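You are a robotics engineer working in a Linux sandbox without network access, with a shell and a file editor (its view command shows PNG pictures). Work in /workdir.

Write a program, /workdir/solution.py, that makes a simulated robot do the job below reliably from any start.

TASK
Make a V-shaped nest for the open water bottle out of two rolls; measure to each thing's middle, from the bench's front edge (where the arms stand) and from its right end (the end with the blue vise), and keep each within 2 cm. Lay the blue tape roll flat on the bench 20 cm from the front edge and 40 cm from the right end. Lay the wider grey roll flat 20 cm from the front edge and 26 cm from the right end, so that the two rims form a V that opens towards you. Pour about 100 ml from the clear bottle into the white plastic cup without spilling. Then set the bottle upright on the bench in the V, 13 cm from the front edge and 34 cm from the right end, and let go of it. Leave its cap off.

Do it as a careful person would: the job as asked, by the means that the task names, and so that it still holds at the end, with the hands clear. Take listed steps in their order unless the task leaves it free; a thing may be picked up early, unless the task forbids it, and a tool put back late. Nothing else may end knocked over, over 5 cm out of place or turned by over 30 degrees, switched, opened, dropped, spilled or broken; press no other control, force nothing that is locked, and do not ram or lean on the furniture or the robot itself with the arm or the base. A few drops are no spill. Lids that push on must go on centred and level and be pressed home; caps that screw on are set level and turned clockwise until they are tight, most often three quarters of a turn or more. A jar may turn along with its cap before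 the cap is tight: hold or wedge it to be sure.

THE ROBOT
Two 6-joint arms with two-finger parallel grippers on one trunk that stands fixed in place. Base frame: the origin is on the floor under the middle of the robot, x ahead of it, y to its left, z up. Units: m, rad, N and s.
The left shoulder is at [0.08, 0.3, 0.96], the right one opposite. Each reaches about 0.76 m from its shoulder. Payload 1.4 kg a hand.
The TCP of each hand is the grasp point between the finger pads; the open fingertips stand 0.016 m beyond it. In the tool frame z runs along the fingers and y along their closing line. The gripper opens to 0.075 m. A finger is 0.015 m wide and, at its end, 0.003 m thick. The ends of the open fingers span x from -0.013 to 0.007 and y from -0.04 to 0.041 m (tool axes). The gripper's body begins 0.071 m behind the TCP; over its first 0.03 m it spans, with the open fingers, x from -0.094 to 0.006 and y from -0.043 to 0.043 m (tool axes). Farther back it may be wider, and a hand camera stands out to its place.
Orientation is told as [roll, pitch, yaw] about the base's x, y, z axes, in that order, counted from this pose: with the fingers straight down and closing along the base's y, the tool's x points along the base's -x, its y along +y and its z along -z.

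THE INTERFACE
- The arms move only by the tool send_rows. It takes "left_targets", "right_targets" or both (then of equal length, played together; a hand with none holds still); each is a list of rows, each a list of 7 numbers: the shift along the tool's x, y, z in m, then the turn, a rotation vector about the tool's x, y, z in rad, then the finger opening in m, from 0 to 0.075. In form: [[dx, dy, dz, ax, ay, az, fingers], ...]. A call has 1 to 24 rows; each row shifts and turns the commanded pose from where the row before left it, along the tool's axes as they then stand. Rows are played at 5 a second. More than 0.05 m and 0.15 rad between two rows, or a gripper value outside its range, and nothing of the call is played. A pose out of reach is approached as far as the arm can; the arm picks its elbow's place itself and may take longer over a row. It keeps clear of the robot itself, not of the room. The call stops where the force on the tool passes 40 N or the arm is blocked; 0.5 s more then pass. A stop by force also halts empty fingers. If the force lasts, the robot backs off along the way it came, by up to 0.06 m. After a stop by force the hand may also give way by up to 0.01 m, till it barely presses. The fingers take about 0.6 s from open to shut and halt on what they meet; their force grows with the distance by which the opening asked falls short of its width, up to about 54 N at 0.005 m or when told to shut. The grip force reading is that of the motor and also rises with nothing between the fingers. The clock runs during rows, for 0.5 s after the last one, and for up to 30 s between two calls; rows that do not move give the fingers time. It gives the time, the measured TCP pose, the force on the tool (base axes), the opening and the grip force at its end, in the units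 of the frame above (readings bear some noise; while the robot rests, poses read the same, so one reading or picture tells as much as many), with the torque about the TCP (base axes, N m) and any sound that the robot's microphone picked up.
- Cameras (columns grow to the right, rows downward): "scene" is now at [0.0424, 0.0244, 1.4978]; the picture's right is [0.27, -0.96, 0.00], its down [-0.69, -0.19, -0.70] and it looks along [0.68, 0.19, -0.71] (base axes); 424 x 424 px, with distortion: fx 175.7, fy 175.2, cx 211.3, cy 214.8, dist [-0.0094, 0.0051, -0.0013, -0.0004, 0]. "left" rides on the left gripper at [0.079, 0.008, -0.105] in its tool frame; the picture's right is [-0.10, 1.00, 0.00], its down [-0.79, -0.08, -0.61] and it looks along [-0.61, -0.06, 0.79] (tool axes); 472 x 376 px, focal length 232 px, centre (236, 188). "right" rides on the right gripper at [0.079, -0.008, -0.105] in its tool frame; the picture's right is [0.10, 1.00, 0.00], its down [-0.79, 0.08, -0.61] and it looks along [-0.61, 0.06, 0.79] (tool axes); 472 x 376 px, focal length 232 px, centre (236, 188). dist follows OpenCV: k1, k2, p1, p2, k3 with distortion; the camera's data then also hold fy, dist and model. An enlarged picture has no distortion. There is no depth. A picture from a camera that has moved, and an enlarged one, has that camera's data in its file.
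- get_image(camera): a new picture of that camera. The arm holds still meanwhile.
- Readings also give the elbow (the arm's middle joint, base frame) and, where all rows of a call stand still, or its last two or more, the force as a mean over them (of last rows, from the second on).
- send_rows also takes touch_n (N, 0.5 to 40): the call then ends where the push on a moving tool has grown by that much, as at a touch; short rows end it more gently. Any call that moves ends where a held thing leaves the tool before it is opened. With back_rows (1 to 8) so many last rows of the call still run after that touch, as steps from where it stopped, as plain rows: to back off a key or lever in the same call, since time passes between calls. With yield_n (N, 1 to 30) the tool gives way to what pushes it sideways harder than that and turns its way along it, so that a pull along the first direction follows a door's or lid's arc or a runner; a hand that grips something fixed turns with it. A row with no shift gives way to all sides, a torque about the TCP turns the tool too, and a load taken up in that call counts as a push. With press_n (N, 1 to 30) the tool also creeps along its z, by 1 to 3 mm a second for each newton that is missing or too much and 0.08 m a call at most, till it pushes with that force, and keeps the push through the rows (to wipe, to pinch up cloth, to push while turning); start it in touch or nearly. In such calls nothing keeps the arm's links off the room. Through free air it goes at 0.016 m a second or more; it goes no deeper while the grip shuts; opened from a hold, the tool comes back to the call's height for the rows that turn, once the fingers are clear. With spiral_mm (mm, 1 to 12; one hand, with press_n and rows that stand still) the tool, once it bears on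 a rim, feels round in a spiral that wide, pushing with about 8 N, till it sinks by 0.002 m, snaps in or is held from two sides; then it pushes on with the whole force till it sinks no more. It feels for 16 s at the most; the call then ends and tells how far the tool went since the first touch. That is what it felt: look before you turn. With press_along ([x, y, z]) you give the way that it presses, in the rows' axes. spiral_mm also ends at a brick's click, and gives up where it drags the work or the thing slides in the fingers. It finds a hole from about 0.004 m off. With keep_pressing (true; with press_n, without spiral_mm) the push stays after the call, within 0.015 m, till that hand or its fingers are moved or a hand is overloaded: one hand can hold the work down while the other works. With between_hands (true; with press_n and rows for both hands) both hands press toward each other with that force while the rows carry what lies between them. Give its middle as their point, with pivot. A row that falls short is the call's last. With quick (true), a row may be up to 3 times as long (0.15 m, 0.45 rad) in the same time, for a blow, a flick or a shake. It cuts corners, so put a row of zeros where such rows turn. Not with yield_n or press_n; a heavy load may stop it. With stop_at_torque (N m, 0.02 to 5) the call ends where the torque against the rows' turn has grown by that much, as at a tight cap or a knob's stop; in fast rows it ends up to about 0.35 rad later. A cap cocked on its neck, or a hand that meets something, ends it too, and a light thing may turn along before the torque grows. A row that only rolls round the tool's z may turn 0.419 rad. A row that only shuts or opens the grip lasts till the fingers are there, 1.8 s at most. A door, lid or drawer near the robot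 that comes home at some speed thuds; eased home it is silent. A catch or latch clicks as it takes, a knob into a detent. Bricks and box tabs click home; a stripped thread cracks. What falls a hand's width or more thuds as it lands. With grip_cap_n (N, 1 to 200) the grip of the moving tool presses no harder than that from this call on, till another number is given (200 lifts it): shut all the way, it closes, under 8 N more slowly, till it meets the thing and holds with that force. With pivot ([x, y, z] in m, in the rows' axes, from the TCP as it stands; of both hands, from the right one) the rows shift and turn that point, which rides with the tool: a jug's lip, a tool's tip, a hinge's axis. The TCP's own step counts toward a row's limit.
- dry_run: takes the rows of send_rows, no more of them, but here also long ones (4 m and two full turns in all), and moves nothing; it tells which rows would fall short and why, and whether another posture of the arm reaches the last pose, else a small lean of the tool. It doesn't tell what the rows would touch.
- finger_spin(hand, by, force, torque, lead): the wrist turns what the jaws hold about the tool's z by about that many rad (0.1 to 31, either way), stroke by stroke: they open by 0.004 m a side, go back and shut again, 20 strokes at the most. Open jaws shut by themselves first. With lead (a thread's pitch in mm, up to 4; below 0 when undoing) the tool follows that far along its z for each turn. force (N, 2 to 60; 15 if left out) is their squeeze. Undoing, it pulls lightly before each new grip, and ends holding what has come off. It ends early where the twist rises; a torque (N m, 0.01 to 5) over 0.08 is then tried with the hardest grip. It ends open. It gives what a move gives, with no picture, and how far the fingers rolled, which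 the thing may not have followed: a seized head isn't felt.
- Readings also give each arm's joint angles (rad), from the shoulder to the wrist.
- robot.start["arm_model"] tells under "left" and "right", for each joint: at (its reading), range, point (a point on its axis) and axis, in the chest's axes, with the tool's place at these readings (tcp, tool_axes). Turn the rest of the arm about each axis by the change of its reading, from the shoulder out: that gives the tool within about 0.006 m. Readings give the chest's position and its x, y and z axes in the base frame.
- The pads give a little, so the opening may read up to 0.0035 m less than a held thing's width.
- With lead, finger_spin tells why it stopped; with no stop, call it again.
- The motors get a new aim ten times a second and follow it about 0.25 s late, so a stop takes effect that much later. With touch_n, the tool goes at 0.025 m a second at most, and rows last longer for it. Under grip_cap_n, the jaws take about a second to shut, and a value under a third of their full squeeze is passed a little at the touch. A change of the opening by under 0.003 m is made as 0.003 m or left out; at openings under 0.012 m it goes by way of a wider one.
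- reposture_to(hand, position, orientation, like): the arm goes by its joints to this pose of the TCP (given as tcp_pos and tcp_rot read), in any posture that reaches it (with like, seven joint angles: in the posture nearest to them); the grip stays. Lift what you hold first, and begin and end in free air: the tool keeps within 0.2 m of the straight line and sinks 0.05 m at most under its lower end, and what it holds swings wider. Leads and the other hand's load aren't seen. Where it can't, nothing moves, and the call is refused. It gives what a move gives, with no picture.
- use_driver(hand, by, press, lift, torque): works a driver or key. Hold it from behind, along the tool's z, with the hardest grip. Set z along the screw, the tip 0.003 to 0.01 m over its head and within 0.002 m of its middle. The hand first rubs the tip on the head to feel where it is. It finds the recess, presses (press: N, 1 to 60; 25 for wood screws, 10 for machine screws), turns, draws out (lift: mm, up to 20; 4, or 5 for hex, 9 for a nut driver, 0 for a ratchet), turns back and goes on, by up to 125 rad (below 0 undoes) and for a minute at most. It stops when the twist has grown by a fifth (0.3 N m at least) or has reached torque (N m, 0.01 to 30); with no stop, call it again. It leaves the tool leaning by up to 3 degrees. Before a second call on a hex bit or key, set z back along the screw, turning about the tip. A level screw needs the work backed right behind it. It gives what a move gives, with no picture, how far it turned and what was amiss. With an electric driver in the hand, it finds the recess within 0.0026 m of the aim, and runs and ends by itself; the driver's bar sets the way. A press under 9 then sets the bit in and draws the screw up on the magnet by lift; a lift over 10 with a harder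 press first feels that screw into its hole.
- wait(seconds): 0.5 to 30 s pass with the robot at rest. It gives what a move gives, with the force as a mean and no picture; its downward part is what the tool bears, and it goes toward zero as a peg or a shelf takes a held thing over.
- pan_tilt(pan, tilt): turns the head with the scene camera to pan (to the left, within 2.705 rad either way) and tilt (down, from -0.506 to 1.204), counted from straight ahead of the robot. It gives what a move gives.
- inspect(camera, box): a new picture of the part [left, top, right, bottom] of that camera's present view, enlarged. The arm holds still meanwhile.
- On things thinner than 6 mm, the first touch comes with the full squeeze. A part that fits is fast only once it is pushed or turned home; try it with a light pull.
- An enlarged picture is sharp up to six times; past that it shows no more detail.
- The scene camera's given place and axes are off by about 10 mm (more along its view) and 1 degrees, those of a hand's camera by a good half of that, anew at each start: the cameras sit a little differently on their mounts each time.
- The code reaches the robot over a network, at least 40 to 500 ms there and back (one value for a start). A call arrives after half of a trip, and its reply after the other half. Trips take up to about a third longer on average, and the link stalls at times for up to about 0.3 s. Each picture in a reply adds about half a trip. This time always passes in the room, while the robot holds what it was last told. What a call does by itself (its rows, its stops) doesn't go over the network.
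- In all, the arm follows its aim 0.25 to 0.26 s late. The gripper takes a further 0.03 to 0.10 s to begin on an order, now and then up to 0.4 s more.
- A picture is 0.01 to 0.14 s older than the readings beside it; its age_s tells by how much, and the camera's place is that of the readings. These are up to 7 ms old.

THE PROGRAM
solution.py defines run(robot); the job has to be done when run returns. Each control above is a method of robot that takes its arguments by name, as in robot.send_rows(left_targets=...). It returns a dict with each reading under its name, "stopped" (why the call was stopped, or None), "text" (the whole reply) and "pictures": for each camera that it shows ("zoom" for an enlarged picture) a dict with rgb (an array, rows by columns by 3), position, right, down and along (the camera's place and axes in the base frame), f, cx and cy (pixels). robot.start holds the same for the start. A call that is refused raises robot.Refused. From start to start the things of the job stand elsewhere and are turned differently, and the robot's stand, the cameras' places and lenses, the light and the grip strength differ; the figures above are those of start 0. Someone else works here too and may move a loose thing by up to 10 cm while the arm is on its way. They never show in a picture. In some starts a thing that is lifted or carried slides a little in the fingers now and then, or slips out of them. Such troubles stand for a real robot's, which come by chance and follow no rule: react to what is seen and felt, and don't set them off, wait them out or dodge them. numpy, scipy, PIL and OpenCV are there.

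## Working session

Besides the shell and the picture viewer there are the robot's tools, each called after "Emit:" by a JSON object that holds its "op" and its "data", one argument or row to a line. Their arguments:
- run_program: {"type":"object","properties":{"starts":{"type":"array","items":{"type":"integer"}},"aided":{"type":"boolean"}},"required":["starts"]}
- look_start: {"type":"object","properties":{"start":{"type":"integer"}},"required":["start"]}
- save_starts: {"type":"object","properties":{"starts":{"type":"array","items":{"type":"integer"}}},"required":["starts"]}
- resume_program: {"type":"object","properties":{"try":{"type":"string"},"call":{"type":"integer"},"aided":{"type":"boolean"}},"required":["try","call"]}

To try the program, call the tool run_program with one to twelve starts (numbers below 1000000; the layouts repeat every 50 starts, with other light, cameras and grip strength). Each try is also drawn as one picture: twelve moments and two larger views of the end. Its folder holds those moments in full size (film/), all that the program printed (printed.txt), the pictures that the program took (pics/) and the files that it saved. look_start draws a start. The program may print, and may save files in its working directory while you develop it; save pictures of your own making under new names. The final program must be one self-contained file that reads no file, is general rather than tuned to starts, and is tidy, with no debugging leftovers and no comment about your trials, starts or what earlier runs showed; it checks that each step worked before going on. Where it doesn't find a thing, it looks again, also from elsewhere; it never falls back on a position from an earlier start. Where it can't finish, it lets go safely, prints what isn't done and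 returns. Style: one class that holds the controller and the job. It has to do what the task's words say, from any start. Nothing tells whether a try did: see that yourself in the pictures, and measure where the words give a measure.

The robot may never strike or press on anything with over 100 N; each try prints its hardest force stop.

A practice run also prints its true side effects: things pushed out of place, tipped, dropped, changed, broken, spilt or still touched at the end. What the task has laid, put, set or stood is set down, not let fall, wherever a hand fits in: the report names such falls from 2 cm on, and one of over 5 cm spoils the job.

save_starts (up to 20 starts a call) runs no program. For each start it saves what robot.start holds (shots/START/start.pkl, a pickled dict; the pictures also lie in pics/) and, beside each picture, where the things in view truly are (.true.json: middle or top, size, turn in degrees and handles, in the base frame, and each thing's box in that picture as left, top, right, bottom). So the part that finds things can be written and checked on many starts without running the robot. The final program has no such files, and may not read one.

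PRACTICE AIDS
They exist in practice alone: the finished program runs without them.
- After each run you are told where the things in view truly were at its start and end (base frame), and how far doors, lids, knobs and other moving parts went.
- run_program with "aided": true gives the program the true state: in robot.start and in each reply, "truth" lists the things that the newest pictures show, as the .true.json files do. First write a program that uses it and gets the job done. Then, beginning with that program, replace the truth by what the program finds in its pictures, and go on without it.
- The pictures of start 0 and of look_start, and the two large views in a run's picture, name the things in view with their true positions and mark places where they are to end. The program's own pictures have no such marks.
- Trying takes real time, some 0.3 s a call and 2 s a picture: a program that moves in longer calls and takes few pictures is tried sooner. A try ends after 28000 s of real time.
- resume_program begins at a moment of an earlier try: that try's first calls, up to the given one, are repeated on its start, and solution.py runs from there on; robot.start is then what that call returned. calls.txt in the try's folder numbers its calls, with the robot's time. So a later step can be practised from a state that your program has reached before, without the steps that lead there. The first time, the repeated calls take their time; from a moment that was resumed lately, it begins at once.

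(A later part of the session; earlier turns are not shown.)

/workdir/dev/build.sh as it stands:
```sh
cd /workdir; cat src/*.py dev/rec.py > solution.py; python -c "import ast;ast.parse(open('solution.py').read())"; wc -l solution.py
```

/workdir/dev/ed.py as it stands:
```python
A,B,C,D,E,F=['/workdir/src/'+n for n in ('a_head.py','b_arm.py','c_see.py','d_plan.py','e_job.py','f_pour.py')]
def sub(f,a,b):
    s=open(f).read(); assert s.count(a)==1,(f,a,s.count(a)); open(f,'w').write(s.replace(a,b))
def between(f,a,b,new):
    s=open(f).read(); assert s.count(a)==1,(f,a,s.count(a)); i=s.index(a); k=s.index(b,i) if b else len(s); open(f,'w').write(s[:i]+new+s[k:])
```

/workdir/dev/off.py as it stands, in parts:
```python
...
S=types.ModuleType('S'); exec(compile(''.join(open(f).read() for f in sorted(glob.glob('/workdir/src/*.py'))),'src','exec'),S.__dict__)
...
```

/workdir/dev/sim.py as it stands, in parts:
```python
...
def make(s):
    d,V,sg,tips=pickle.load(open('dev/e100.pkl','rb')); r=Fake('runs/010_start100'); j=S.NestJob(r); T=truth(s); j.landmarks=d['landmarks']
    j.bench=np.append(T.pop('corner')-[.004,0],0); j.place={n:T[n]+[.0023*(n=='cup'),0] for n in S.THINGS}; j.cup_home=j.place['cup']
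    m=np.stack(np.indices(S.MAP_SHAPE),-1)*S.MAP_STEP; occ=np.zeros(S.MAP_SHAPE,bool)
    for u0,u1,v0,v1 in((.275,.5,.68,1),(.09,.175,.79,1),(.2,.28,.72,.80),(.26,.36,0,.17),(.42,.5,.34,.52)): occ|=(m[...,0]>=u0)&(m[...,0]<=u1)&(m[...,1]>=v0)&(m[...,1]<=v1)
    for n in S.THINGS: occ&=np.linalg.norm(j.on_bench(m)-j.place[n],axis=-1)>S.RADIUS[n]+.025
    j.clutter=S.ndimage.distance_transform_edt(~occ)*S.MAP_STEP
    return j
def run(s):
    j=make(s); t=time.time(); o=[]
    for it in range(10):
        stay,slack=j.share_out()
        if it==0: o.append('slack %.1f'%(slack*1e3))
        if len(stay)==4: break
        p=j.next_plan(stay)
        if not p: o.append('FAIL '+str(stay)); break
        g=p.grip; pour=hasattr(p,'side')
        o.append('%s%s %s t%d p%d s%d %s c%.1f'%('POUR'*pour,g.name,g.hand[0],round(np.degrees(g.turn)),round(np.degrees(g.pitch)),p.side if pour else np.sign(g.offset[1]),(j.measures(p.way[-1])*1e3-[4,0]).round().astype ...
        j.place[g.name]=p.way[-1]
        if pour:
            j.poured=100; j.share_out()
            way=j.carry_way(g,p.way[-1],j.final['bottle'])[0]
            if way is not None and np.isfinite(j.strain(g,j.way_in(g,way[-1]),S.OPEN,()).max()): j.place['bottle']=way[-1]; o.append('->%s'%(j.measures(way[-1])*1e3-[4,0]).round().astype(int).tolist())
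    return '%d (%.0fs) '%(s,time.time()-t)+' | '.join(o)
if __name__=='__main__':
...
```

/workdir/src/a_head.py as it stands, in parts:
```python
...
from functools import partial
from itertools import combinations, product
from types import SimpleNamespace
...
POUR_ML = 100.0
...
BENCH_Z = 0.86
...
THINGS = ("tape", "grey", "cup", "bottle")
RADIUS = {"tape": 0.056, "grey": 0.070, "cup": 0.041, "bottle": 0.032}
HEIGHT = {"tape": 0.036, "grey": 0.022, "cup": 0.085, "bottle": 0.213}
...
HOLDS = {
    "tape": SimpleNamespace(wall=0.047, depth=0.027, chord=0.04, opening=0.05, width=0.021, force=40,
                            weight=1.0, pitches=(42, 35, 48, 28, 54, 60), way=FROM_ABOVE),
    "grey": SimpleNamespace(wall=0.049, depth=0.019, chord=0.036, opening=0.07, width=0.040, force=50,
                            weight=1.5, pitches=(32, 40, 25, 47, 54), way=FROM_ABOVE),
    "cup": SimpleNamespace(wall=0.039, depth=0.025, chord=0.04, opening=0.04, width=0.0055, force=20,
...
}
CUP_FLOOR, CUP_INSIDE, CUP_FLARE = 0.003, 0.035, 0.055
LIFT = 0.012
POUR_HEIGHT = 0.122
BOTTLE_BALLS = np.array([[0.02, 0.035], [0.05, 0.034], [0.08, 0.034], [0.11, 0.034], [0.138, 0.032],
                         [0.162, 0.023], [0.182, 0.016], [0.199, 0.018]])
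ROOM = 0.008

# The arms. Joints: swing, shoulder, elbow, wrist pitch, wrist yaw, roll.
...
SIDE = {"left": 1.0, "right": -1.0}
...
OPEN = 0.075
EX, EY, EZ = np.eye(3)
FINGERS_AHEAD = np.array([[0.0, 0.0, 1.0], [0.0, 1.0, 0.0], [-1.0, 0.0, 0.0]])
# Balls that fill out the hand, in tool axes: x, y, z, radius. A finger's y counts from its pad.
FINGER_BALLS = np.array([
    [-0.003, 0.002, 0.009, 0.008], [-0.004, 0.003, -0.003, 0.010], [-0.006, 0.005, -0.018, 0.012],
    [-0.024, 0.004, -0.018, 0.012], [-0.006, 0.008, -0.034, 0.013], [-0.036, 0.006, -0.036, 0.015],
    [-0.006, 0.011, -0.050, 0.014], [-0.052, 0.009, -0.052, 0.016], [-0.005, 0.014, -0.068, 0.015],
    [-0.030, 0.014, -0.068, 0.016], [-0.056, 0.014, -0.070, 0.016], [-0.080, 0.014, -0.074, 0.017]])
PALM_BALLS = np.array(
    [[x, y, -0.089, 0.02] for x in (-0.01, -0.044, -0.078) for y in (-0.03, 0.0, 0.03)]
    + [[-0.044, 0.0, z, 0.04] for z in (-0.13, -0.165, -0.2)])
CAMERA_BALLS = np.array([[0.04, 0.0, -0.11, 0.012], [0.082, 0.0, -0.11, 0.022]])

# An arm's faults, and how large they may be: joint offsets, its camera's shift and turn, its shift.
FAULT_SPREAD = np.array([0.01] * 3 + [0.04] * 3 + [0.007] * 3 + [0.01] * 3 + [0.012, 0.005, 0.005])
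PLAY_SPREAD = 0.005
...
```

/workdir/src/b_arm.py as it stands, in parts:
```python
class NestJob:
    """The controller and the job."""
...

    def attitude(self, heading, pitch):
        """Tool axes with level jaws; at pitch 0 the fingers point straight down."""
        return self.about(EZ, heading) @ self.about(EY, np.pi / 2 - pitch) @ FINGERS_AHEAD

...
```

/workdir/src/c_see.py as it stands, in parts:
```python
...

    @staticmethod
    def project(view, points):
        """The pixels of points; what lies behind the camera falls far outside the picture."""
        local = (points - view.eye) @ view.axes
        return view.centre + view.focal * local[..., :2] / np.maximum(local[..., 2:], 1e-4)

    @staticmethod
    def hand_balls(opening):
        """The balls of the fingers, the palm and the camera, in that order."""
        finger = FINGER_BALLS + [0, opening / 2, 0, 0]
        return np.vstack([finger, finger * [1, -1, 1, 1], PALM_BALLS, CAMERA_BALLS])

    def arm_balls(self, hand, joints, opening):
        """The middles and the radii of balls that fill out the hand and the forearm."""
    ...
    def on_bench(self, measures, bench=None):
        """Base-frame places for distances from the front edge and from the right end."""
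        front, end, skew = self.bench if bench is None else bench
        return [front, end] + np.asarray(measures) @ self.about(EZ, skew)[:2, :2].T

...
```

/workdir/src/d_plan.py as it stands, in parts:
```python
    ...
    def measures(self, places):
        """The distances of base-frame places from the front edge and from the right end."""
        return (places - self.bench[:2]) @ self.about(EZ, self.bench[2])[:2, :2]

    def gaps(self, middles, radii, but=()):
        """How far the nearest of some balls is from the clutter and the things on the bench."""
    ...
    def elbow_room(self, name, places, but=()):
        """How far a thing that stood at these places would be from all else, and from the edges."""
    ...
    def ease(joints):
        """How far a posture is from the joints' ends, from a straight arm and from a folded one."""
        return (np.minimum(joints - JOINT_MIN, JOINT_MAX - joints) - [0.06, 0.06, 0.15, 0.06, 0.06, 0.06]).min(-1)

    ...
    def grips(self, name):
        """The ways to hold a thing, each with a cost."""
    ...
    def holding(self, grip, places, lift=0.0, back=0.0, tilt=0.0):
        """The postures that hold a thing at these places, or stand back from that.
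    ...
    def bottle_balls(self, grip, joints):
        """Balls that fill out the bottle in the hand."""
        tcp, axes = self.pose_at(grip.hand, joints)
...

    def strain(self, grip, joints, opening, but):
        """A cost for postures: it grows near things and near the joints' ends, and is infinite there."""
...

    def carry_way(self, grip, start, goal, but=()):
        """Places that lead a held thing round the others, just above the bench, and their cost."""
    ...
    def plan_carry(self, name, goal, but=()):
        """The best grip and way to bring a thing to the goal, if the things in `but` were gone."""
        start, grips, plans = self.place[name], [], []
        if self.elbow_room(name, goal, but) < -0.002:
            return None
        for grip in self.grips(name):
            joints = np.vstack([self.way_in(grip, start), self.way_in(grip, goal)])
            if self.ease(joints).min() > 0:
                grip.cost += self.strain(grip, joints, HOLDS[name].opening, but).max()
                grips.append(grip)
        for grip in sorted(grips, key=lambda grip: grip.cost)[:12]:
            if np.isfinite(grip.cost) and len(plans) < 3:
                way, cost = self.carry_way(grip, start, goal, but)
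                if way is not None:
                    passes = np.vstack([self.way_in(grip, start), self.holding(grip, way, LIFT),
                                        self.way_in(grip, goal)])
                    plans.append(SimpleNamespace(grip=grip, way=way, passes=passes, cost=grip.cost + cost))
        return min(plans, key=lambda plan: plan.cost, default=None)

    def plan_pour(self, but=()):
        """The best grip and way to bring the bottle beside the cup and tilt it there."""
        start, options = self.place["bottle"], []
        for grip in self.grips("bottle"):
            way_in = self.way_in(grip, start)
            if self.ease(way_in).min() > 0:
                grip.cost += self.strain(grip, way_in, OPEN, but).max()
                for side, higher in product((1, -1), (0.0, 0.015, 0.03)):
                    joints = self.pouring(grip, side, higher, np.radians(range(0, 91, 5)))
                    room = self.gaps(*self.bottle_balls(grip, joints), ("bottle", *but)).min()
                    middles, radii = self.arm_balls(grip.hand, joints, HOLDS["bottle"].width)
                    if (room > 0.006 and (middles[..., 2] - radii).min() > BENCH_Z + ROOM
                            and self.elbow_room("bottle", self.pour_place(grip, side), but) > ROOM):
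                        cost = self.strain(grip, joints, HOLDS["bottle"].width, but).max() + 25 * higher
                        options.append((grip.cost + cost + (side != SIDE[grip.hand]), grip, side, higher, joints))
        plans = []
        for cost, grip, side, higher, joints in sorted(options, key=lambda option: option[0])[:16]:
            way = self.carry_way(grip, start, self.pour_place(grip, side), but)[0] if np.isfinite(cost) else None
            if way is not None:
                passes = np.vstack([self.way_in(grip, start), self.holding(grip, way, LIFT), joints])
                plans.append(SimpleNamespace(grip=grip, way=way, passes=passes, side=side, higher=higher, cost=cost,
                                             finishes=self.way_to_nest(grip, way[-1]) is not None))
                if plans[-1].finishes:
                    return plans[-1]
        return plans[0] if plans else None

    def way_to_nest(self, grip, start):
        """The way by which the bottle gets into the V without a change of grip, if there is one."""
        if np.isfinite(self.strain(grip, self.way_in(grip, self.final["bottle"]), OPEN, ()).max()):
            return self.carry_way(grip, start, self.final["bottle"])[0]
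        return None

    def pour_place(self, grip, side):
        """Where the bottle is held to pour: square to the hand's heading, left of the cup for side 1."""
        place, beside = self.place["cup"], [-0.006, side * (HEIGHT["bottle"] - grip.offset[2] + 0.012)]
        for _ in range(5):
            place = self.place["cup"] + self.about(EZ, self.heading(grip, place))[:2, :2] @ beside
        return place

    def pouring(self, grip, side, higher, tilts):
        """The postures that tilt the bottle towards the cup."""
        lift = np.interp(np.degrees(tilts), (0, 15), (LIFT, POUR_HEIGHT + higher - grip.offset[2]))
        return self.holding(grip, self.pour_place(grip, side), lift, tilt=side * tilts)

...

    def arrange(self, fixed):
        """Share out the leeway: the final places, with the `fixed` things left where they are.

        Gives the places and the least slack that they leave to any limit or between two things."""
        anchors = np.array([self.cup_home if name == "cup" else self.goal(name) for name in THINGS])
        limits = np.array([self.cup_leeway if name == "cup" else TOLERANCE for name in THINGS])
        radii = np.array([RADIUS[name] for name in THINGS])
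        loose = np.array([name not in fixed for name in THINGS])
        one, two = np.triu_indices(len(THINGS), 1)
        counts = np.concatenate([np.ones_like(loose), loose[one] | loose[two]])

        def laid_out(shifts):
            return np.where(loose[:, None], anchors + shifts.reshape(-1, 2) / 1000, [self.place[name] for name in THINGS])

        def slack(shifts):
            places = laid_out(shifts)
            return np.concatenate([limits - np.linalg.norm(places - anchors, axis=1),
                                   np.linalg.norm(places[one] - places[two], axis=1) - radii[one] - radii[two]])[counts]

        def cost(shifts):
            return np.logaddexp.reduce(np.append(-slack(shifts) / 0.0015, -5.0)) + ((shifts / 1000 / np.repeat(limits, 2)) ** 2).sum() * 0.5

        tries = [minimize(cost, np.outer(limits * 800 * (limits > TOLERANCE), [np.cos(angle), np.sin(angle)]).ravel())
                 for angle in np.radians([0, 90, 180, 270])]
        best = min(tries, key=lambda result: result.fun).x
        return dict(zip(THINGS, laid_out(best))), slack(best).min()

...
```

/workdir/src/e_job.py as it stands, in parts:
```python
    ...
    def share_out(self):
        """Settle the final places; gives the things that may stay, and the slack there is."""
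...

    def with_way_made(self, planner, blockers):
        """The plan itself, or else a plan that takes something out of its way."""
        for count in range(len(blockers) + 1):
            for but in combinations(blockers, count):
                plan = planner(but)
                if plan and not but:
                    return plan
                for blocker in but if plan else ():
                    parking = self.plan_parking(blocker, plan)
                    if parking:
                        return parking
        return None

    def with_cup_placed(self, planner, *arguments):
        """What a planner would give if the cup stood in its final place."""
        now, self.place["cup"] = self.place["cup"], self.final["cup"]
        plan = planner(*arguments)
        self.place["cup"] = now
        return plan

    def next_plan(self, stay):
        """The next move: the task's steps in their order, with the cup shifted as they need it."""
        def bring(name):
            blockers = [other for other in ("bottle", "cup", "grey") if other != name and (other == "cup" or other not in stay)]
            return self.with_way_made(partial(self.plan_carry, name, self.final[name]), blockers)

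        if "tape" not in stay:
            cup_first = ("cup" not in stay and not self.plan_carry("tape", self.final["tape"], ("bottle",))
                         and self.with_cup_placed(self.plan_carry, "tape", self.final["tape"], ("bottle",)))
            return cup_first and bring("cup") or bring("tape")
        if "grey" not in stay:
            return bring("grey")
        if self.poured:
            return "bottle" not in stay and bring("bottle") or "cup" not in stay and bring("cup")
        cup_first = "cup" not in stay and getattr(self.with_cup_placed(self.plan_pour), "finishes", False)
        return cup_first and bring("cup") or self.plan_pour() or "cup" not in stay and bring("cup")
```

```bash
cd /workdir && cp -r src /tmp/src_v2 && PYTHONPATH=dev python - <<'E'
from ed import *
between(A,'FINGER_BALLS = np.array([','\n# An arm\'s faults','''FINGER_BALLS = np.array([
    [-0.003, 0.002, 0.009, 0.008], [-0.005, 0.003, -0.003, 0.011], [-0.005, 0.005, -0.018, 0.012],
    [-0.026, 0.004, -0.016, 0.012], [-0.004, 0.007, -0.038, 0.013], [-0.025, 0.006, -0.038, 0.013],
    [-0.046, 0.006, -0.036, 0.013], [-0.066, 0.007, -0.046, 0.012], [-0.001, 0.012, -0.064, 0.014],
    [-0.028, 0.012, -0.064, 0.015], [-0.055, 0.012, -0.064, 0.015], [-0.082, 0.012, -0.061, 0.016]])
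PALM_BALLS = np.array(
    [[x, y, -0.088, 0.019] for x in (-0.01, -0.046, -0.082) for y in (-0.028, 0.0, 0.028)]
    + [[-0.044, 0.0, z, 0.038] for z in (-0.13, -0.165, -0.2)])
CAMERA_BALLS = np.array([[0.04, 0.0, -0.11, 0.012], [0.082, 0.0, -0.11, 0.02]])
''')
sub(A,'POUR_HEIGHT = 0.122','POUR_HEIGHT = 0.148')
sub(A,'LIFT = 0.012','LIFT = 0.014')
sub(A,'pitches=(42, 35, 48, 28, 54, 60)','pitches=(42, 35, 48, 28, 54)')
sub(A,'pitches=(32, 40, 25, 47, 54)','pitches=(32, 40, 25, 47)')
sub(D,'product((1, -1), (0.0, 0.015, 0.03))','product((1, -1), (0.0, 0.015))')
E
sh dev/build.sh; cat dev/off.py; time OMP_NUM_THREADS=1 OPENBLAS_NUM_THREADS=1 python dev/sim.py > /tmp/sim1.txt; cut -c1-330 /tmp/sim1.txt
```

```text
1412 solution.py
import sys,glob,pickle,time,types; sys.path.insert(0,'/workdir/dev')
import numpy as np, cv2
from ov import truth; from mont import mont
np.set_printoptions(precision=3,suppress=True,linewidth=200)
S=types.ModuleType('S'); exec(compile(''.join(open(f).read() for f in sorted(glob.glob('/workdir/src/*.py'))),'src','exec'),S.__dict__)
class Fake:
    def __init__(s,run): s.log,s.notes=pickle.load(open(run+'/log.pkl','rb')); s.start=s.log[0][2]; s.cur=None
    def get_image(s,camera): return s.cur
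def views_of(run,n=None):
    r=Fake(run); j=S.NestJob(r); V=[]
    for name,k,a in r.log[1:]:
        if 'left_tcp_pos' in a: j.reading=a
        if name=='get_image':
            r.cur=a; V.append(j.photograph(k['camera'])); V[-1].rgb=a['pictures'][k['camera']]['rgb']
            if len(V)==n: break
    return j,V
def overlay(j,v,k=2,names=None,crop=None,mask=True):
    im=cv2.resize(v.rgb,None,fx=k,fy=k,interpolation=cv2.INTER_CUBIC)
    if mask:
        m=cv2.resize(v.free.astype(np.uint8),None,fx=k,fy=k,interpolation=cv2.INTER_NEAREST)==0; im[m,1]=im[m,1]//2+60
    P=[j.outline(n,j.place[n],v.eye,48)[0] for n in (names or j.place)]+[j.raised(j.on_bench(np.outer(np.arange(0,.9,.015),e))) for e in np.eye(2)]
    for u in j.project(v,np.vstack(P)):
        if abs(u).max()<2000: cv2.circle(im,tuple(int(round(x)) for x in (u+.5)*k-.5),1,(255,0,0),-1)
    if crop:
        c=((j.project(v,j.raised(j.place[crop[0]],S.HEIGHT[crop[0]]/2))+.5)*k).astype(int); h=crop[1]; im=np.pad(im,((2*h,2*h),(2*h,2*h),(0,0))); c=np.clip(c,-h,None); im=im[c[1]+h:c[1]+3*h,c[0]+h:c[0]+3*h]
    return np.ascontiguousarray(im[::-1,::-1])
STARTS=[100,101,102,103,104,105,106,108,109,111]
0 (5s) slack 0.1 | cup l t-12 p58 s1 [268, 438] c1.7 | bottle l t0 p80 s0 [46, 250] c0.2 | tape l t0 p42 s-1 [182, 393] c0.4 | grey r t0 p47 s-1 [201, 259] c2.5 | POURbottle l t0 p80 s1 [270, 562] c0.7 h15 | ->[118, 329]
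1 (3s) slack 12.9 | bottle l t0 p66 s0 [46, 750] c0.6 | tape l t-12 p42 s-1 [204, 391] c0.8 | grey r t-24 p40 s-1 [202, 253] c0.7 | POURbottle l t0 p73 s1 [213, 636] c1.1 h15 | ->[122, 336]
2 (3s) slack 12.9 | bottle l t0 p58 s0 [46, 770] c0.8 | tape l t-24 p48 s-1 [204, 389] c2.0 | grey r t-12 p32 s-1 [201, 252] c0.5 | POURbottle l t-36 p80 s1 [281, 581] c1.3 h15 | ->[122, 336]
3 (4s) slack 4.5 | cup l t0 p58 s1 [286, 393] c0.6 | tape l t0 p42 s1 [185, 404] c1.5 | grey r t-24 p32 s-1 [203, 257] c0.6 | POURbottle l t0 p80 s1 [307, 515] c0.9 h15 | ->[121, 333]
4 (4s) slack 4.7 | cup l t12 p64 s-1 [233, 481] c1.1 | bottle l t0 p80 s0 [66, 730] c0.3 | tape l t-12 p54 s-1 [198, 386] c1.4 | grey r t-12 p47 s-1 [200, 251] c1.0 | POURbottle l t0 p80 s1 [235, 605] c0.7 h15 | ->[119, 333]
5 (4s) slack 11.2 | cup l t-12 p45 s1 [243, 496] c0.4 | bottle l t0 p80 s0 [46, 250] c0.5 | tape l t-24 p42 s-1 [204, 396] c0.9 | grey r t-12 p32 s-1 [203, 255] c1.9 | POURbottle l t0 p80 s1 [244, 620] c0.7 h15 | ->[123, 338]
6 (4s) slack 6.9 | cup r t0 p64 s-1 [205, 492] c0.8 | bottle l t0 p66 s0 [46, 770] c0.7 | tape l t-24 p48 s-1 [203, 388] c1.6 | grey r t-12 p32 s-1 [201, 252] c0.4 | POURbottle l t0 p66 s1 [214, 642] c1.1 h15 | ->[121, 335]
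7 (5s) slack 3.2 | bottle r t0 p80 s0 [66, 650] c0.2 | cup l t0 p64 s-1 [266, 454] c0.7 | bottle l t0 p73 s0 [66, 730] c0.4 | tape l t0 p48 s-1 [188, 392] c0.7 | grey r t-12 p32 s-1 [202, 257] c0.5 | POURbottle l t0 p73 s1 [283, 592] c1.0 h15 | ->[118, 330]
8 (3s) slack 13.0 | bottle l t0 p80 s0 [46, 250] c0.3 | tape l t-12 p48 s-1 [204, 399] c0.9 | grey r t12 p47 s-1 [203, 256] c2.7 | POURbottle l t0 p80 s1 [251, 625] c0.7 h15 | ->[123, 339]
9 (6s) slack 13.1 | bottle l t0 p80 s0 [66, 710] c0.2 | cup l t0 p45 s1 [46, 250] c0.3 | tape l t0 p54 s-1 [204, 403] c0.9 | grey r t0 p47 s-1 [203, 257] c1.8 | POURbottle l t0 p80 s1 [101, 360] c0.7 h15 | ->[124, 340] | cup l t0 p52 s-1 [104, 461] c0.7
10 (3s) slack 13.1 | bottle l t48 p80 s0 [306, 530] c2.8 | tape l t-24 p42 s-1 [204, 403] c1.5 | grey r t-24 p32 s-1 [203, 257] c0.6 | POURbottle l t-36 p80 s1 [236, 605] c1.3 h15 | ->[124, 340]
11 (7s) slack 2.1 | cup r t0 p58 s-1 [46, 250] c0.8 | tape l t-12 p54 s1 [202, 383] c1.1 | grey r t0 p40 s-1 [200, 251] c1.1 | bottle l t0 p80 s0 [186, 650] c0.4 | cup l t0 p45 s-1 [200, 482] c0.6 | POURbottle l t0 p80 s1 [215, 604] c0.7 h15 | ->[121, 335]
12 (4s) slack 12.7 | cup l t12 p64 s1 [263, 494] c0.9 | bottle l t0 p80 s0 [46, 270] c0.1 | tape l t0 p54 s-1 [203, 401] c1.1 | grey r t0 p47 s-1 [203, 257] c1.8 | POURbottle l t0 p80 s1 [263, 618] c0.7 h15 | ->[124, 340]
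13 (4s) slack 5.1 | cup l t36 p58 s-1 [259, 468] c1.3 | bottle l t24 p80 s0 [346, 590] c1.7 | tape l t0 p42 s-1 [194, 389] c0.4 | grey r t-12 p32 s-1 [201, 253] c0.4 | POURbottle l t0 p80 s1 [265, 591] c0.7 h15 | ->[119, 332]
14 (5s) slack 12.3 | bottle r t0 p80 s0 [66, 670] c0.2 | cup l t0 p64 s-1 [270, 487] c0.6 | bottle l t0 p73 s0 [66, 730] c0.4 | tape l t0 p48 s-1 [203, 400] c0.8 | grey r t-12 p32 s-1 [203, 256] c0.5 | POURbottle l t0 p73 s1 [280, 625] c1.0 h15 | ->[123, 339]
15 (5s) slack 10.0 | cup l t0 p45 s1 [252, 488] c0.1 | bottle r t0 p73 s0 [46, 250] c0.5 | tape l t-24 p42 s-1 [202, 393] c0.8 | grey r t-12 p32 s-1 [202, 254] c1.4 | POURbottle l t0 p80 s1 [243, 611] c0.7 h15 | ->[122, 336]
16 (4s) slack 12.7 | cup l t24 p45 s-1 [206, 510] c0.7 | bottle l t48 p80 s0 [326, 470] c1.7 | tape l t-48 p42 s-1 [205, 400] c1.7 | grey r t-24 p32 s-1 [203, 256] c0.5 | POURbottle l t-48 p80 s1 [294, 597] c3.0 h0 | ->[124, 340]
17 (4s) slack 12.2 | cup l t12 p58 s-1 [216, 506] c0.9 | bottle l t0 p80 s0 [106, 750] c0.4 | tape l t-36 p54 s-1 [205, 398] c2.0 | grey r t-12 p47 s-1 [203, 256] c0.9 | POURbottle l t0 p80 s1 [214, 630] c0.7 h15 | ->[123, 339]
18 (4s) slack 13.0 | bottle l t0 p73 s0 [46, 250] c0.5 | tape l t-24 p42 s-1 [204, 399] c0.8 | grey r t0 p32 s-1 [203, 256] c1.3 | POURbottle l t0 p80 s1 [260, 622] c0.7 h15 | ->[123, 339]
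19 (4s) slack 7.2 | cup l t-24 p52 s1 [261, 473] c1.2 | bottle l t0 p66 s0 [86, 710] c0.7 | tape l t0 p42 s-1 [197, 390] c0.5 | grey r t-24 p32 s-1 [202, 253] c0.6 | POURbottle l t0 p66 s1 [263, 623] c1.2 h15 | ->[120, 334]
20 (5s) slack 7.4 | cup l t-12 p52 s1 [218, 492] c1.2 | bottle l t0 p80 s0 [46, 230] c0.5 | tape l t-24 p48 s-1 [202, 389] c1.3 | bottle l t0 p80 s0 [66, 330] c0.1 | grey r t-12 p32 s-1 [201, 252] c0.5 | POURbottle l t0 p80 s1 [229, 615] c0.7 h15 | ->[121, 335]
21 (4s) slack 12.3 | cup l t36 p58 s-1 [237, 503] c1.4 | bottle l t0 p80 s0 [66, 730] c0.5 | tape l t0 p42 s-1 [204, 399] c0.6 | grey r t-24 p40 s-1 [203, 256] c0.7 | POURbottle l t0 p80 s1 [226, 626] c0.9 h15 | ->[123, 339]
22 (5s) slack 12.3 | cup l t-12 p45 s1 [207, 507] c0.7 | bottle r t0 p80 s0 [46, 250] c0.4 | tape l t-48 p42 s-1 [205, 398] c1.7 | bottle r t0 p80 s0 [46, 370] c0.2 | grey r t-24 p40 s-1 [203, 256] c0.7 | POURbottle l t0 p80 s1 [194, 630] c0.8 h15 | ->[123, 339]
23 (5s) slack 8.2 | cup l t0 p52 s1 [284, 449] c0.2 | bottle l t0 p80 s0 [46, 270] c0.3 | tape l t0 p42 s-1 [191, 401] c0.4 | grey r t-12 p32 s-1 [204, 256] c1.0 | POURbottle l t0 p80 s1 [294, 572] c0.7 h15 | ->[121, 334]
24 (8s) slack 12.8 | bottle l t0 p80 s0 [46, 270] c0.2 | cup l t0 p52 s-1 [66, 710] c0.5 | tape l t0 p54 s-1 [205, 400] c1.0 | grey r t0 p47 s-1 [203, 256] c1.7 | cup l t0 p45 s1 [184, 508] c0.4 | POURbottle l t0 p80 s1 [182, 631] c0.7 h15 | ->[124, 340]
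25 (5s) slack 6.8 | cup l t0 p64 s1 [274, 459] c0.7 | bottle l t0 p80 s0 [46, 270] c0.2 | tape l t0 p42 s-1 [191, 396] c0.5 | grey r t0 p40 s-1 [204, 256] c0.7 | POURbottle l t0 p80 s1 [281, 582] c0.7 h15 | ->[120, 332]
26 (4s) slack 12.9 | cup l t0 p45 s-1 [155, 499] c0.2 | bottle l t0 p66 s0 [46, 750] c0.6 | tape l t0 p48 s-1 [205, 400] c1.3 | grey r t-12 p32 s-1 [203, 257] c0.6 | POURbottle l t0 p66 s1 [164, 648] c1.1 h15 | ->[124, 340]
27 (5s) slack 12.6 | cup l t12 p45 s-1 [230, 507] c0.3 | bottle l t36 p80 s0 [126, 750] c0.8 | tape l t-36 p42 s-1 [204, 400] c1.1 | grey r t-24 p32 s-1 [203, 256] c0.5 | POURbottle l t0 p80 s1 [228, 631] c0.9 h15 | ->[124, 340]
28 (4s) slack 12.6 | cup l t-24 p45 s1 [207, 509] c0.7 | bottle l t48 p80 s0 [326, 470] c1.9 | tape l t-36 p42 s-1 [205, 399] c1.2 | grey r t-24 p32 s-1 [203, 256] c0.6 | POURbottle l t-48 p80 s1 [303, 586] c2.7 h15 | ->[124, 340]
29 (7s) slack 12.2 | bottle l t0 p80 s0 [66, 710] c0.3 | cup l t0 p52 s1 [46, 250] c0.4 | tape l t0 p54 s-1 [206, 398] c1.0 | grey r t0 p47 s-1 [203, 256] c1.8 | cup l t0 p45 s-1 [158, 496] c0.6 | POURbottle l t0 p80 s1 [159, 619] c0.7 h15 | ->[124, 340]
30 (35s) slack 4.9 | bottle l t0 p80 s0 [106, 670] c0.2 | bottle l t0 p80 s0 [106, 690] c0.0 | bottle l t0 p80 s0 [86, 690] c0.1 | bottle l t0 p80 s0 [106, 690] c0.1 | bottle l t0 p80 s0 [86, 690] c0.1 | bottle l t0 p80 s0 [106, 690] c0.1 | bottle l t0 p80 s0 [86, 690] c0.1 | bottle l t0 p80 s0 [106, 690] c0.1 | bottle l t0 p80 
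31 (5s) slack 9.4 | bottle r t0 p80 s0 [46, 630] c0.1 | cup l t0 p58 s-1 [278, 466] c0.6 | bottle l t0 p66 s0 [66, 730] c0.6 | tape l t0 p42 s-1 [197, 397] c0.4 | grey r t-24 p40 s-1 [204, 256] c0.7 | POURbottle l t0 p80 s1 [284, 589] c1.0 h15 | ->[121, 335]
32 (4s) slack 7.6 | cup l t0 p45 s-1 [180, 491] c0.0 | bottle l t0 p58 s0 [46, 790] c0.7 | tape l t-36 p35 s-1 [205, 390] c2.2 | grey r t-24 p32 s-1 [201, 253] c0.6 | POURbottle l t-36 p80 s1 [259, 586] c1.2 h15 | ->[122, 337]
33 (4s) slack 11.9 | cup l t-12 p58 s1 [252, 495] c1.6 | bottle l t0 p73 s0 [66, 730] c0.6 | tape l t0 p48 s-1 [203, 398] c0.8 | grey r t-12 p32 s-1 [203, 256] c0.6 | POURbottle l t0 p73 s1 [260, 634] c1.0 h15 | ->[123, 338]
34 (7s) slack 13.1 | bottle l t0 p66 s0 [106, 730] c0.7 | cup r t0 p45 s1 [46, 250] c0.2 | tape l t0 p42 s-1 [204, 403] c0.3 | grey r t0 p40 s-1 [203, 257] c1.5 | POURbottle l t24 p80 s1 [75, 370] c1.1 h15 | ->[124, 340] | cup r t0 p45 s1 [98, 445] c0.5
35 (5s) slack 12.8 | bottle l t0 p80 s0 [46, 230] c0.5 | tape l t-24 p42 s-1 [202, 387] c1.2 | bottle l t0 p80 s0 [66, 330] c0.1 | grey r t-12 p32 s-1 [201, 251] c0.6 | POURbottle l t0 p80 s1 [227, 613] c0.7 h15 | ->[121, 334]
36 (4s) slack 12.9 | bottle l t0 p80 s0 [46, 770] c0.3 | tape l t-24 p54 s-1 [202, 392] c1.4 | grey r t-12 p47 s-1 [202, 253] c0.8 | POURbottle l t0 p80 s1 [244, 613] c0.8 h15 | ->[122, 336]
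37 (5s) slack 12.8 | bottle l t0 p80 s0 [46, 250] c0.3 | tape l t-24 p48 s-1 [202, 388] c1.3 | bottle l t0 p80 s0 [46, 310] c0.1 | grey r t-12 p32 s-1 [201, 252] c0.4 | POURbottle l t0 p80 s1 [226, 615] c0.7 h15 | ->[121, 335]
38 (5s) slack 6.9 | cup l t0 p52 s1 [287, 433] c0.4 | bottle r t0 p66 s0 [46, 270] c0.6 | tape l t0 p42 s-1 [188, 401] c0.3 | grey r t-12 p32 s-1 [204, 256] c1.1 | POURbottle l t0 p80 s1 [300, 556] c0.7 h15 | ->[121, 333]
39 (5s) slack 7.4 | bottle r t0 p80 s0 [66, 610] c0.1 | cup l t0 p58 s-1 [293, 413] c0.5 | bottle l t0 p58 s0 [86, 710] c0.6 | tape l t0 p42 s-1 [189, 403] c0.3 | grey r t-24 p32 s-1 [204, 256] c0.5 | POURbottle l t0 p66 s1 [308, 562] c1.2 h15 | ->[121, 334]
40 (1s) slack 12.8 | FAIL []
41 (6s) slack 12.9 | cup l t-12 p52 s1 [193, 511] c0.4 | bottle l t0 p80 s0 [46, 230] c0.3 | tape l t-24 p48 s-1 [205, 401] c1.4 | bottle l t0 p80 s0 [66, 330] c0.1 | grey r t-12 p32 s-1 [203, 257] c0.5 | POURbottle l t0 p80 s1 [201, 634] c0.7 h15 | ->[124, 340]
42 (4s) slack 12.4 | cup l t0 p58 s1 [264, 492] c2.2 | bottle l t0 p73 s0 [66, 730] c0.6 | tape l t0 p48 s-1 [203, 400] c0.8 | grey r t-12 p32 s-1 [203, 256] c0.5 | POURbottle l t0 p73 s1 [273, 631] c1.0 h15 | ->[123, 339]
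43 (5s) slack 11.8 | cup l t-12 p58 s1 [263, 489] c1.6 | bottle r t0 p80 s0 [46, 270] c0.4 | tape l t-12 p42 s-1 [203, 398] c0.6 | grey r t-12 p40 s-1 [203, 256] c1.5 | POURbottle l t0 p80 s1 [264, 612] c0.7 h15 | ->[123, 338]
44 (4s) slack 12.5 | cup l t24 p45 s-1 [213, 508] c0.6 | bottle l t48 p80 s0 [346, 510] c2.2 | tape l t-36 p42 s-1 [205, 399] c1.2 | grey r t-24 p32 s-1 [203, 256] c0.6 | POURbottle l t-36 p80 s1 [288, 607] c1.9 h15 | ->[124, 340]
45 (4s) slack 6.0 | cup l t-12 p58 s1 [242, 481] c1.8 | bottle l t0 p73 s0 [66, 730] c0.6 | tape l t-12 p42 s-1 [198, 387] c0.8 | grey r t-12 p40 s-1 [201, 252] c0.6 | POURbottle l t0 p80 s1 [245, 604] c1.0 h15 | ->[120, 333]
46 (6s) slack 7.2 | cup l t-24 p52 s1 [198, 493] c0.7 | bottle l t0 p80 s0 [46, 210] c0.4 | tape l t-36 p42 s-1 [204, 389] c1.6 | bottle l t0 p80 s0 [66, 330] c0.1 | grey r t-12 p40 s-1 [201, 252] c0.7 | POURbottle l t0 p80 s1 [199, 616] c0.7 h15 | ->[122, 336]
47 (4s) slack 12.7 | cup l t0 p45 s-1 [238, 506] c0.1 | bottle l t0 p58 s0 [46, 790] c0.7 | tape l t-36 p42 s-1 [204, 401] c1.1 | grey r t-24 p32 s-1 [203, 257] c0.6 | POURbottle l t36 p80 s1 [169, 608] c1.3 h15 | ->[124, 340]
48 (6s) slack 12.4 | cup l t0 p52 s1 [242, 502] c0.3 | bottle l t0 p80 s0 [46, 250] c0.2 | tape l t-24 p42 s-1 [204, 399] c0.9 | bottle l t0 p80 s0 [66, 350] c0.1 | grey r t-24 p40 s-1 [203, 256] c0.7 | POURbottle l t0 p80 s1 [241, 626] c0.7 h15 | ->[123, 339]
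49 (6s) slack 13.1 | bottle l t0 p80 s0 [66, 710] c0.2 | cup l t0 p45 s1 [46, 250] c0.3 | tape l t0 p54 s-1 [206, 401] c1.0 | grey r t0 p47 s-1 [203, 257] c1.2 | cup l t0 p52 s-1 [121, 472] c0.5 | POURbottle l t0 p80 s1 [128, 595] c0.7 h15 | ->[124, 340]
real	2m15.366s
user	4m25.539s
sys	0m1.209s
```

```bash
cd /workdir && cat > dev/t27.py <<'E'
from sim import *
j=make(1); j.place={'cup':j.place['cup'],'bottle':j.place['bottle']}
for g in j.grips('bottle'):
    if g.hand=='left' and abs(g.turn)<.01 and g.pitch>1.1:
        for H in (.122,.14,.148,.16):
            S.POUR_HEIGHT=H
            T=np.array([60,70,75,80,85,90]); q=j.pouring(g,1,0,np.radians(T))
            m,r=j.arm_balls('left',q,.062); G=np.array([[j.gaps(m[i,k:k+1],r[k:k+1],('bottle',)) for k in range(len(r))] for i in range(len(T))])
            print(round(np.degrees(g.pitch)),g.offset[2].round(3),H,(G.min(1)*1e3).round(),G.argmin(1),'bottle',(j.gaps(*j.bottle_balls(g,q),('bottle',))*1e3).round())
E
python dev/t27.py
```

```text
80 0.102 0.122 [28. 16.  9.  4.  2.  4.] [18 23 23 23 23 23] bottle [13. 22. 26. 30. 25. 19.]
80 0.102 0.14 [43. 32. 24. 17. 11.  7.] [18 23 23 23 23 23] bottle [28. 38. 43. 45. 41. 36.]
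80 0.102 0.148 [50. 40. 32. 24. 18. 12.] [18 23 23 23 23 23] bottle [35. 45. 51. 52. 49. 44.]
80 0.102 0.16 [60. 52. 43. 35. 28. 22.] [15 23 23 23 23 23] bottle [46. 57. 62. 62. 59. 55.]
73 0.086 0.122 [33. 16.  8.  2. -1.  2.] [23 23 23 23 23 23] bottle [21. 26. 31. 32. 26. 19.]
73 0.086 0.14 [49. 33. 24. 16. 10.  5.] [22 23 23 23 23 23] bottle [36. 42. 47. 47. 43. 36.]
73 0.086 0.148 [55. 41. 32. 24. 16. 11.] [22 23 23 23 23 23] bottle [43. 50. 55. 54. 50. 44.]
73 0.086 0.16 [66. 52. 44. 35. 27. 21.] [22 23 23 23 23 23] bottle [54. 61. 66. 64. 60. 55.]
66 0.075 0.122 [35. 16.  8.  1. -2.  1.] [23 23 23 23 23 23] bottle [24. 30. 34. 34. 27. 19.]
66 0.075 0.14 [51. 34. 25. 16.  9.  5.] [22 23 23 23 23 23] bottle [40. 46. 51. 49. 44. 36.]
66 0.075 0.148 [58. 41. 32. 24. 16. 10.] [22 23 23 23 23 23] bottle [47. 54. 58. 56. 51. 44.]
66 0.075 0.16 [68. 53. 44. 35. 27. 20.] [22 23 23 23 23 23] bottle [58. 65. 70. 66. 61. 55.]
```

```bash
cd /workdir && PYTHONPATH=dev python - <<'E'
from ed import *
sub(A,'POUR_HEIGHT = 0.148','MOUTH_HEIGHT = 0.16')
sub(A,'from itertools import combinations, product','from itertools import combinations, islice, product')
between(D,'    def plan_pour(self, but=()):','    def way_to_nest','''    def plan_pour(self, but=()):
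        """The best grip and way to bring the bottle beside the cup and tilt it there."""
        start, options, plans = self.place["bottle"], [], []
        for grip in self.grips("bottle"):
            way_in = self.way_in(grip, start)
            if self.ease(way_in).min() > 0:
                grip.cost += self.strain(grip, way_in, OPEN, but).max()
                for side in (1, -1):
                    joints = self.pouring(grip, side, np.radians(np.linspace(0, MOST_TILT, 18)))
                    room = min(self.gaps(*self.bottle_balls(grip, joints), ("bottle", *but)).min(),
                               self.elbow_room("bottle", self.pour_place(grip, side), but))
                    middles, radii = self.arm_balls(grip.hand, joints, HOLDS["bottle"].width)
                    if min(room, (middles[..., 2] - radii).min() - BENCH_Z) > ROOM:
                        cost = self.strain(grip, joints, HOLDS["bottle"].width, but).max()
                        options.append((grip.cost + cost + (side != SIDE[grip.hand]), grip, side, joints))
        for cost, grip, side, joints in sorted(options, key=lambda option: option[0])[:16]:
            way, length = self.carry_way(grip, start, self.pour_place(grip, side), but)
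            if np.isfinite(cost + length):
                passes = np.vstack([self.way_in(grip, start), self.holding(grip, way, LIFT), joints])
                plans.append(SimpleNamespace(grip=grip, way=way, passes=passes, side=side, cost=cost + length,
                                             finishes=self.way_to_nest(grip, way[-1]) is not None))
                if plans[-1].finishes:
                    return plans[-1]
        return plans[0] if plans else None

''')
sub(D,'[-0.006, side * (HEIGHT["bottle"] - grip.offset[2] + 0.012)]','[-0.01, side * (HEIGHT["bottle"] - grip.offset[2] + 0.015)]')
between(D,'    def pouring(self','    def arrange','''    def pouring(self, grip, side, tilts):
        """The postures that tilt the bottle towards the cup, with its mouth at one height over it."""
        neck = HEIGHT["bottle"] - grip.offset[2]
        lift = np.maximum(MOUTH_HEIGHT - neck * np.cos(tilts), 0.125) - grip.offset[2]
        lift = LIFT + (lift - LIFT) * np.minimum(tilts / 0.25, 1)
        return self.holding(grip, self.pour_place(grip, side), lift, tilt=side * tilts)

    def parkings(self, name, plan):
        """Plans that take a thing out of the way of another plan and off the final places."""
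        grip, here = plan.grip, self.place[name]
        places = self.on_bench(np.stack(np.indices((17, 45)), -1).reshape(-1, 2) * 0.02 + 0.05)
        middles, radii = self.arm_balls(grip.hand, plan.passes, HOLDS[grip.name].opening)
        low = middles[..., 2] - radii < BENCH_Z + HEIGHT[name] + 0.03
        discs = np.vstack([np.c_[middles[low, :2], np.broadcast_to(radii, low.shape)[low]],
                           np.c_[plan.way, np.full(len(plan.way), RADIUS[grip.name])],
                           [[*self.final[other], RADIUS[other]] for other in THINGS]])
        room = (np.linalg.norm(places[:, None] - discs[:, :2], axis=2) - discs[:, 2]).min(1) - RADIUS[name]
        room = np.minimum(room, self.elbow_room(name, places) + 0.01)
        cost = np.linalg.norm(places - here, axis=1) + 0.15 * np.exp(-(room - 0.025) / 0.02)
        cost[(room < 0.02) | (np.linalg.norm(places - here, axis=1) < 0.02)] = np.inf
        for _ in range(12):
            best = cost.argmin()
            parking = np.isfinite(cost[best]) and self.plan_carry(name, places[best])
            if parking:
                parking.parks = True
                yield parking
            cost[np.linalg.norm(places - places[best], axis=1) < (0.09 if parking else 0.05)] = np.inf

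''')
sub(D,'passes=passes, cost=grip.cost + cost))','passes=passes, cost=grip.cost + cost,\n                                                 side=0, parks=False))')
sub(A,'CUP_FLOOR, CUP_INSIDE','MOST_TILT = 88.0\nCUP_FLOOR, CUP_INSIDE')
between(E,'    def with_way_made',None,'''    def with_way_made(self, planner, blockers):
        """The plan itself, and then plans that take something out of its way."""
        for count in range(len(blockers) + 1):
            for but in combinations(blockers, count):
                plan = planner(but)
                if plan and not but:
                    yield plan
                for blocker in but if plan else ():
                    yield from islice(self.parkings(blocker, plan), 4)

    def with_cup_placed(self, planner, *arguments):
        """What a planner would give if the cup stood in its final place."""
        now, self.place["cup"] = self.place["cup"], self.final["cup"]
        plan = planner(*arguments)
        self.place["cup"] = now
        return plan

    def options(self, stay):
        """Plans for the task's next step, or that make way for it; the likeliest come first."""
        def bring(name):
            blockers = [other for other in ("bottle", "cup", "grey")
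                        if other != name and (other == "cup" or other not in stay)]
            if name not in stay:
                yield from self.with_way_made(partial(self.plan_carry, name, self.final[name]), blockers)

        if "tape" not in stay:
            lay_tape = partial(self.plan_carry, "tape", self.final["tape"], ("bottle",))
            if not lay_tape() and self.with_cup_placed(lay_tape):
                yield from islice(bring("cup"), 4)
            yield from bring("tape")
        elif "grey" not in stay:
            yield from bring("grey")
        elif self.poured:
            yield from bring("bottle")
        else:
            if getattr(self.with_cup_placed(self.plan_pour), "finishes", False):
                yield from islice(bring("cup"), 4)
            yield from filter(None, [self.plan_pour()])
        yield from bring("cup")

    def rehearse(self, plan):
        """The cost of a plan and of the rest of the job after it, worked out in the mind."""
        before, cost = (dict(self.place), self.final, self.poured), 0.0
        for _ in range(8):
            self.place[plan.grip.name] = plan.way[-1]
            cost += MOVE_COST + plan.cost
            if plan.side:
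                self.poured = POUR_ML
                if plan.finishes:
                    self.place["bottle"] = self.final["bottle"]
            stay = self.share_out()[0]
            plan = next(self.options(stay), None)
            if not plan:
                break
        self.place, self.final, self.poured = before
        return cost + 100 * (len(THINGS) - len(stay))

    def next_plan(self, stay):
        """The option after which the job is easiest to finish."""
        final, options = self.final, list(islice(self.options(stay), 8))
        if len(options) < 2:
            return options[0] if options else None
        return min(options, key=self.rehearse)
''')
sub(E,'        final, options = self.final, list(islice(self.options(stay), 8))\n','        options = list(islice(self.options(stay), 8))\n')
sub(A,'ROOM = 0.008','ROOM = 0.008\nMOVE_COST = 1.5')
s=open('dev/sim.py').read().replace("pour=hasattr(p,'side')","pour=bool(p.side)").replace("+(' h%d'%(p.higher*1e3) if pour else '')","")
s=s.replace("'%s%s %s t%d p%d s%d %s c%.1f'%('POUR'*pour,g.name,","'%s%s%s t%d p%d s%d %s c%.1f'%('POUR'*pour,g.name[0].upper(),").replace("(j.measures(p.way[-1])*1e3-[4,0]).round().astype(int).tolist(),p.cost)","'%d,%d'%tuple(j.measures(p.way[-1])*1e3-[4,0]),p.cost)").replace("o.append('->%s'%(j.measures(way[-1])*1e3-[4,0]).round().astype(int).tolist())","o.append('ok')").replace("' | '.join(o)","'|'.join(o)")
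open('dev/sim.py','w').write(s)
E
time OMP_NUM_THREADS=1 OPENBLAS_NUM_THREADS=1 python dev/sim.py 0 8 9 30 40 20 24 11 | cut -c1-330
```

```text
Still running in the background as job /tmp/bash_jobs.1000/e8dfa083cc6f (pid 4247).
```

```bash
cat /tmp/bash_jobs.1000/e8dfa083cc6f/stdout /tmp/bash_jobs.1000/e8dfa083cc6f/stderr; ps aux | grep sim.py | head
```

```text
agent     4275  0.0  0.0   4320  2652 ?        S    08:23   0:00 grep sim.py
```

```bash
cd /workdir && kill -- -$(cat /tmp/bash_jobs.1000/e8dfa083cc6f/pid); cat > dev/t28.py <<'E'
from sim import *
import cProfile,pstats
p=cProfile.Profile(); p.enable(); print(run(int(sys.argv[1]))); p.disable()
pstats.Stats(p).sort_stats('cumtime').print_stats('src',16)
E
OMP_NUM_THREADS=1 OPENBLAS_NUM_THREADS=1 timeout 500 python dev/t28.py 8 | cut -c1-200 | grep -v '^$'
```

```text
8 (135s) slack 13.0|Bl t0 p73 s0 66,730 c0.7|Tl t-12 p48 s-1 203,399 c1.1|Gr t-12 p32 s-1 203,256 c0.5|POURBl t24 p80 s1 197,620 c1.1|ok
         146017712 function calls (145925405 primitive calls) in 135.273 seconds
   Ordered by: cumulative time
   List reduced from 431 to 57 due to restriction <'src'>
   List reduced from 57 to 16 due to restriction <16>
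   ncalls  tottime  percall  cumtime  percall filename:lineno(function)
        4    0.000    0.000  131.933   32.983 src:1314(next_plan)
       24    0.002    0.000  108.855    4.536 src:1297(rehearse)
      185    0.002    0.000   82.182    0.444 src:1274(options)
   669547    0.758    0.000   58.015    0.000 src:150(about)
   669547    9.410    0.000   56.046    0.000 src:141(turn)
       96    0.005    0.000   53.017    0.552 src:1243(share_out)
      408    0.040    0.000   53.012    0.130 src:988(arrange)
      130    0.138    0.001   45.630    0.351 src:902(plan_carry)
    60416    0.869    0.000   44.671    0.001 src:841(holding)
    53053    0.213    0.000   40.067    0.001 src:857(way_in)
      185    0.001    0.000   39.118    0.211 src:1276(bring)
      115    0.002    0.000   39.117    0.340 src:1257(with_way_made)
       54    0.132    0.002   36.255    0.671 src:922(plan_pour)
   681768    4.066    0.000   27.703    0.000 src:1007(cost)
    60416    0.295    0.000   21.755    0.000 src:203(joints_for)
```

```bash
cd /workdir && PYTHONPATH=dev python - <<'E'
from ed import *
between(A,'    @staticmethod\n    def turn(vector):','    def attitude','''    @staticmethod
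    def about(axis, angle):
        """Rotation matrices about unit axes."""
        skew, angle = axis.dot(SKEW), np.asarray(angle)[..., None, None]
        return AXES + np.sin(angle) * skew + (1 - np.cos(angle)) * (skew @ skew)

    def turn(self, vector):
        """Rotation matrices of rotation vectors."""
        angle = np.linalg.norm(vector, axis=-1)
        return self.about(vector / (angle[..., None] + 1e-15), angle)

''')
sub(A,'EX, EY, EZ = np.eye(3)\n','EX, EY, EZ = AXES = np.eye(3)\nSKEW = np.cross(AXES[:, None], AXES)\n')
between(E,'    def rehearse(self, plan):',None,'''    def rehearse(self, stay, plan):
        """The cost of a plan and of the rest of the job after it, worked out in the mind."""
        before, stay, cost = (dict(self.place), self.poured), set(stay), 0.0
        for _ in range(8):
            name = plan.grip.name
            self.place[name] = self.final[name] if plan.finishes else plan.way[-1]
            self.poured = POUR_ML if plan.side else self.poured
            stay = stay | {name} if plan.finishes else stay - {name}
            cost += MOVE_COST + plan.cost
            plan = next(self.options(stay), None)
            if not plan:
                break
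        self.place, self.poured = before
        return cost + 100 * (len(THINGS) - len(stay))

    def next_plan(self, stay):
        """The first option if it is plain sailing, else the one that makes the job easiest."""
        options = self.options(stay)
        first = next(options, None)
        if not first or first.finishes and first.cost < MOVE_COST:
            return first
        return min([first, *islice(options, 6)], key=partial(self.rehearse, stay))
''')
sub(D,'side=0, parks=False))','side=0, finishes=True))')
sub(D,'parking.parks = True','parking.finishes = False')
sub(D,'''        start, grips, plans = self.place[name], [], []
        if self.elbow_room(name, goal, but) < -0.002:
            return None
        for grip in self.grips(name):
            joints = np.vstack([self.way_in(grip, start), self.way_in(grip, goal)])
''','''        start, grips, plans = self.place[name], [], []
        if self.elbow_room(name, goal, but) < -0.002:
            return None
        for grip in self.grips(name):
            joints = self.way_in(grip, np.array([[start], [goal]]))
''')
E
python - <<'E'
import sys; sys.path.insert(0,'/workdir/dev')
from off import *
from scipy.spatial.transform import Rotation as R
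j=S.NestJob.__new__(S.NestJob); v=np.random.randn(4,3); print(abs(j.turn(v)-R.from_rotvec(v).as_matrix()).max(), j.turn(np.zeros(3)), j.about(S.EZ,np.array([.3])))
E
OMP_NUM_THREADS=1 OPENBLAS_NUM_THREADS=1 timeout 500 python dev/t28.py 8 | cut -c1-150 | grep -v '^$'
```

```text
3.3306690738754696e-16 [[1. 0. 0.]
 [0. 1. 0.]
 [0. 0. 1.]] [[[ 0.955 -0.296  0.   ]
  [ 0.296  0.955  0.   ]
  [ 0.     0.     1.   ]]]
8 (142s) slack 13.0|Bl t0 p73 s0 66,730 c0.7|Tl t-12 p48 s-1 203,399 c1.1|Gr t-12 p32 s-1 203,256 c0.5|POURBl t24 p80 s1 197,620 c1.1|ok
         146017712 function calls (145925405 primitive calls) in 142.190 seconds
   Ordered by: cumulative time
   List reduced from 431 to 57 due to restriction <'src'>
   List reduced from 57 to 16 due to restriction <16>
   ncalls  tottime  percall  cumtime  percall filename:lineno(function)
        4    0.000    0.000  138.106   34.527 src:1314(next_plan)
       24    0.002    0.000  112.878    4.703 src:1297(rehearse)
      185    0.003    0.000   86.080    0.465 src:1274(options)
   669547    0.781    0.000   60.458    0.000 src:150(about)
   669547    9.894    0.000   58.317    0.000 src:141(turn)
       96    0.005    0.000   56.010    0.583 src:1243(share_out)
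      408    0.044    0.000   56.005    0.137 src:988(arrange)
      130    0.150    0.001   47.923    0.369 src:902(plan_carry)
    60416    0.928    0.000   46.689    0.001 src:841(holding)
    53053    0.233    0.000   41.936    0.001 src:857(way_in)
      185    0.001    0.000   41.160    0.222 src:1276(bring)
      115    0.002    0.000   41.160    0.358 src:1257(with_way_made)
       54    0.142    0.003   37.810    0.700 src:922(plan_pour)
   681768    4.309    0.000   29.397    0.000 src:1007(cost)
    60416    0.318    0.000   22.797    0.000 src:203(joints_for)Traceback (most recent call last):
  File "<stdin>", line 2, in <module>
  File "/workdir/dev/ed.py", line 5, in between
    s=open(f).read(); assert s.count(a)==1,(f,a,s.count(a)); i=s.index(a); k=s.index(b,i) if b else len(s); open(f,'w').write(s[:i]+new+s[k:])
                             ^^^^^^^^^^^^^
AssertionError: ('/workdir/src/a_head.py', '    @staticmethod\n    def turn(vector):', 0)
```

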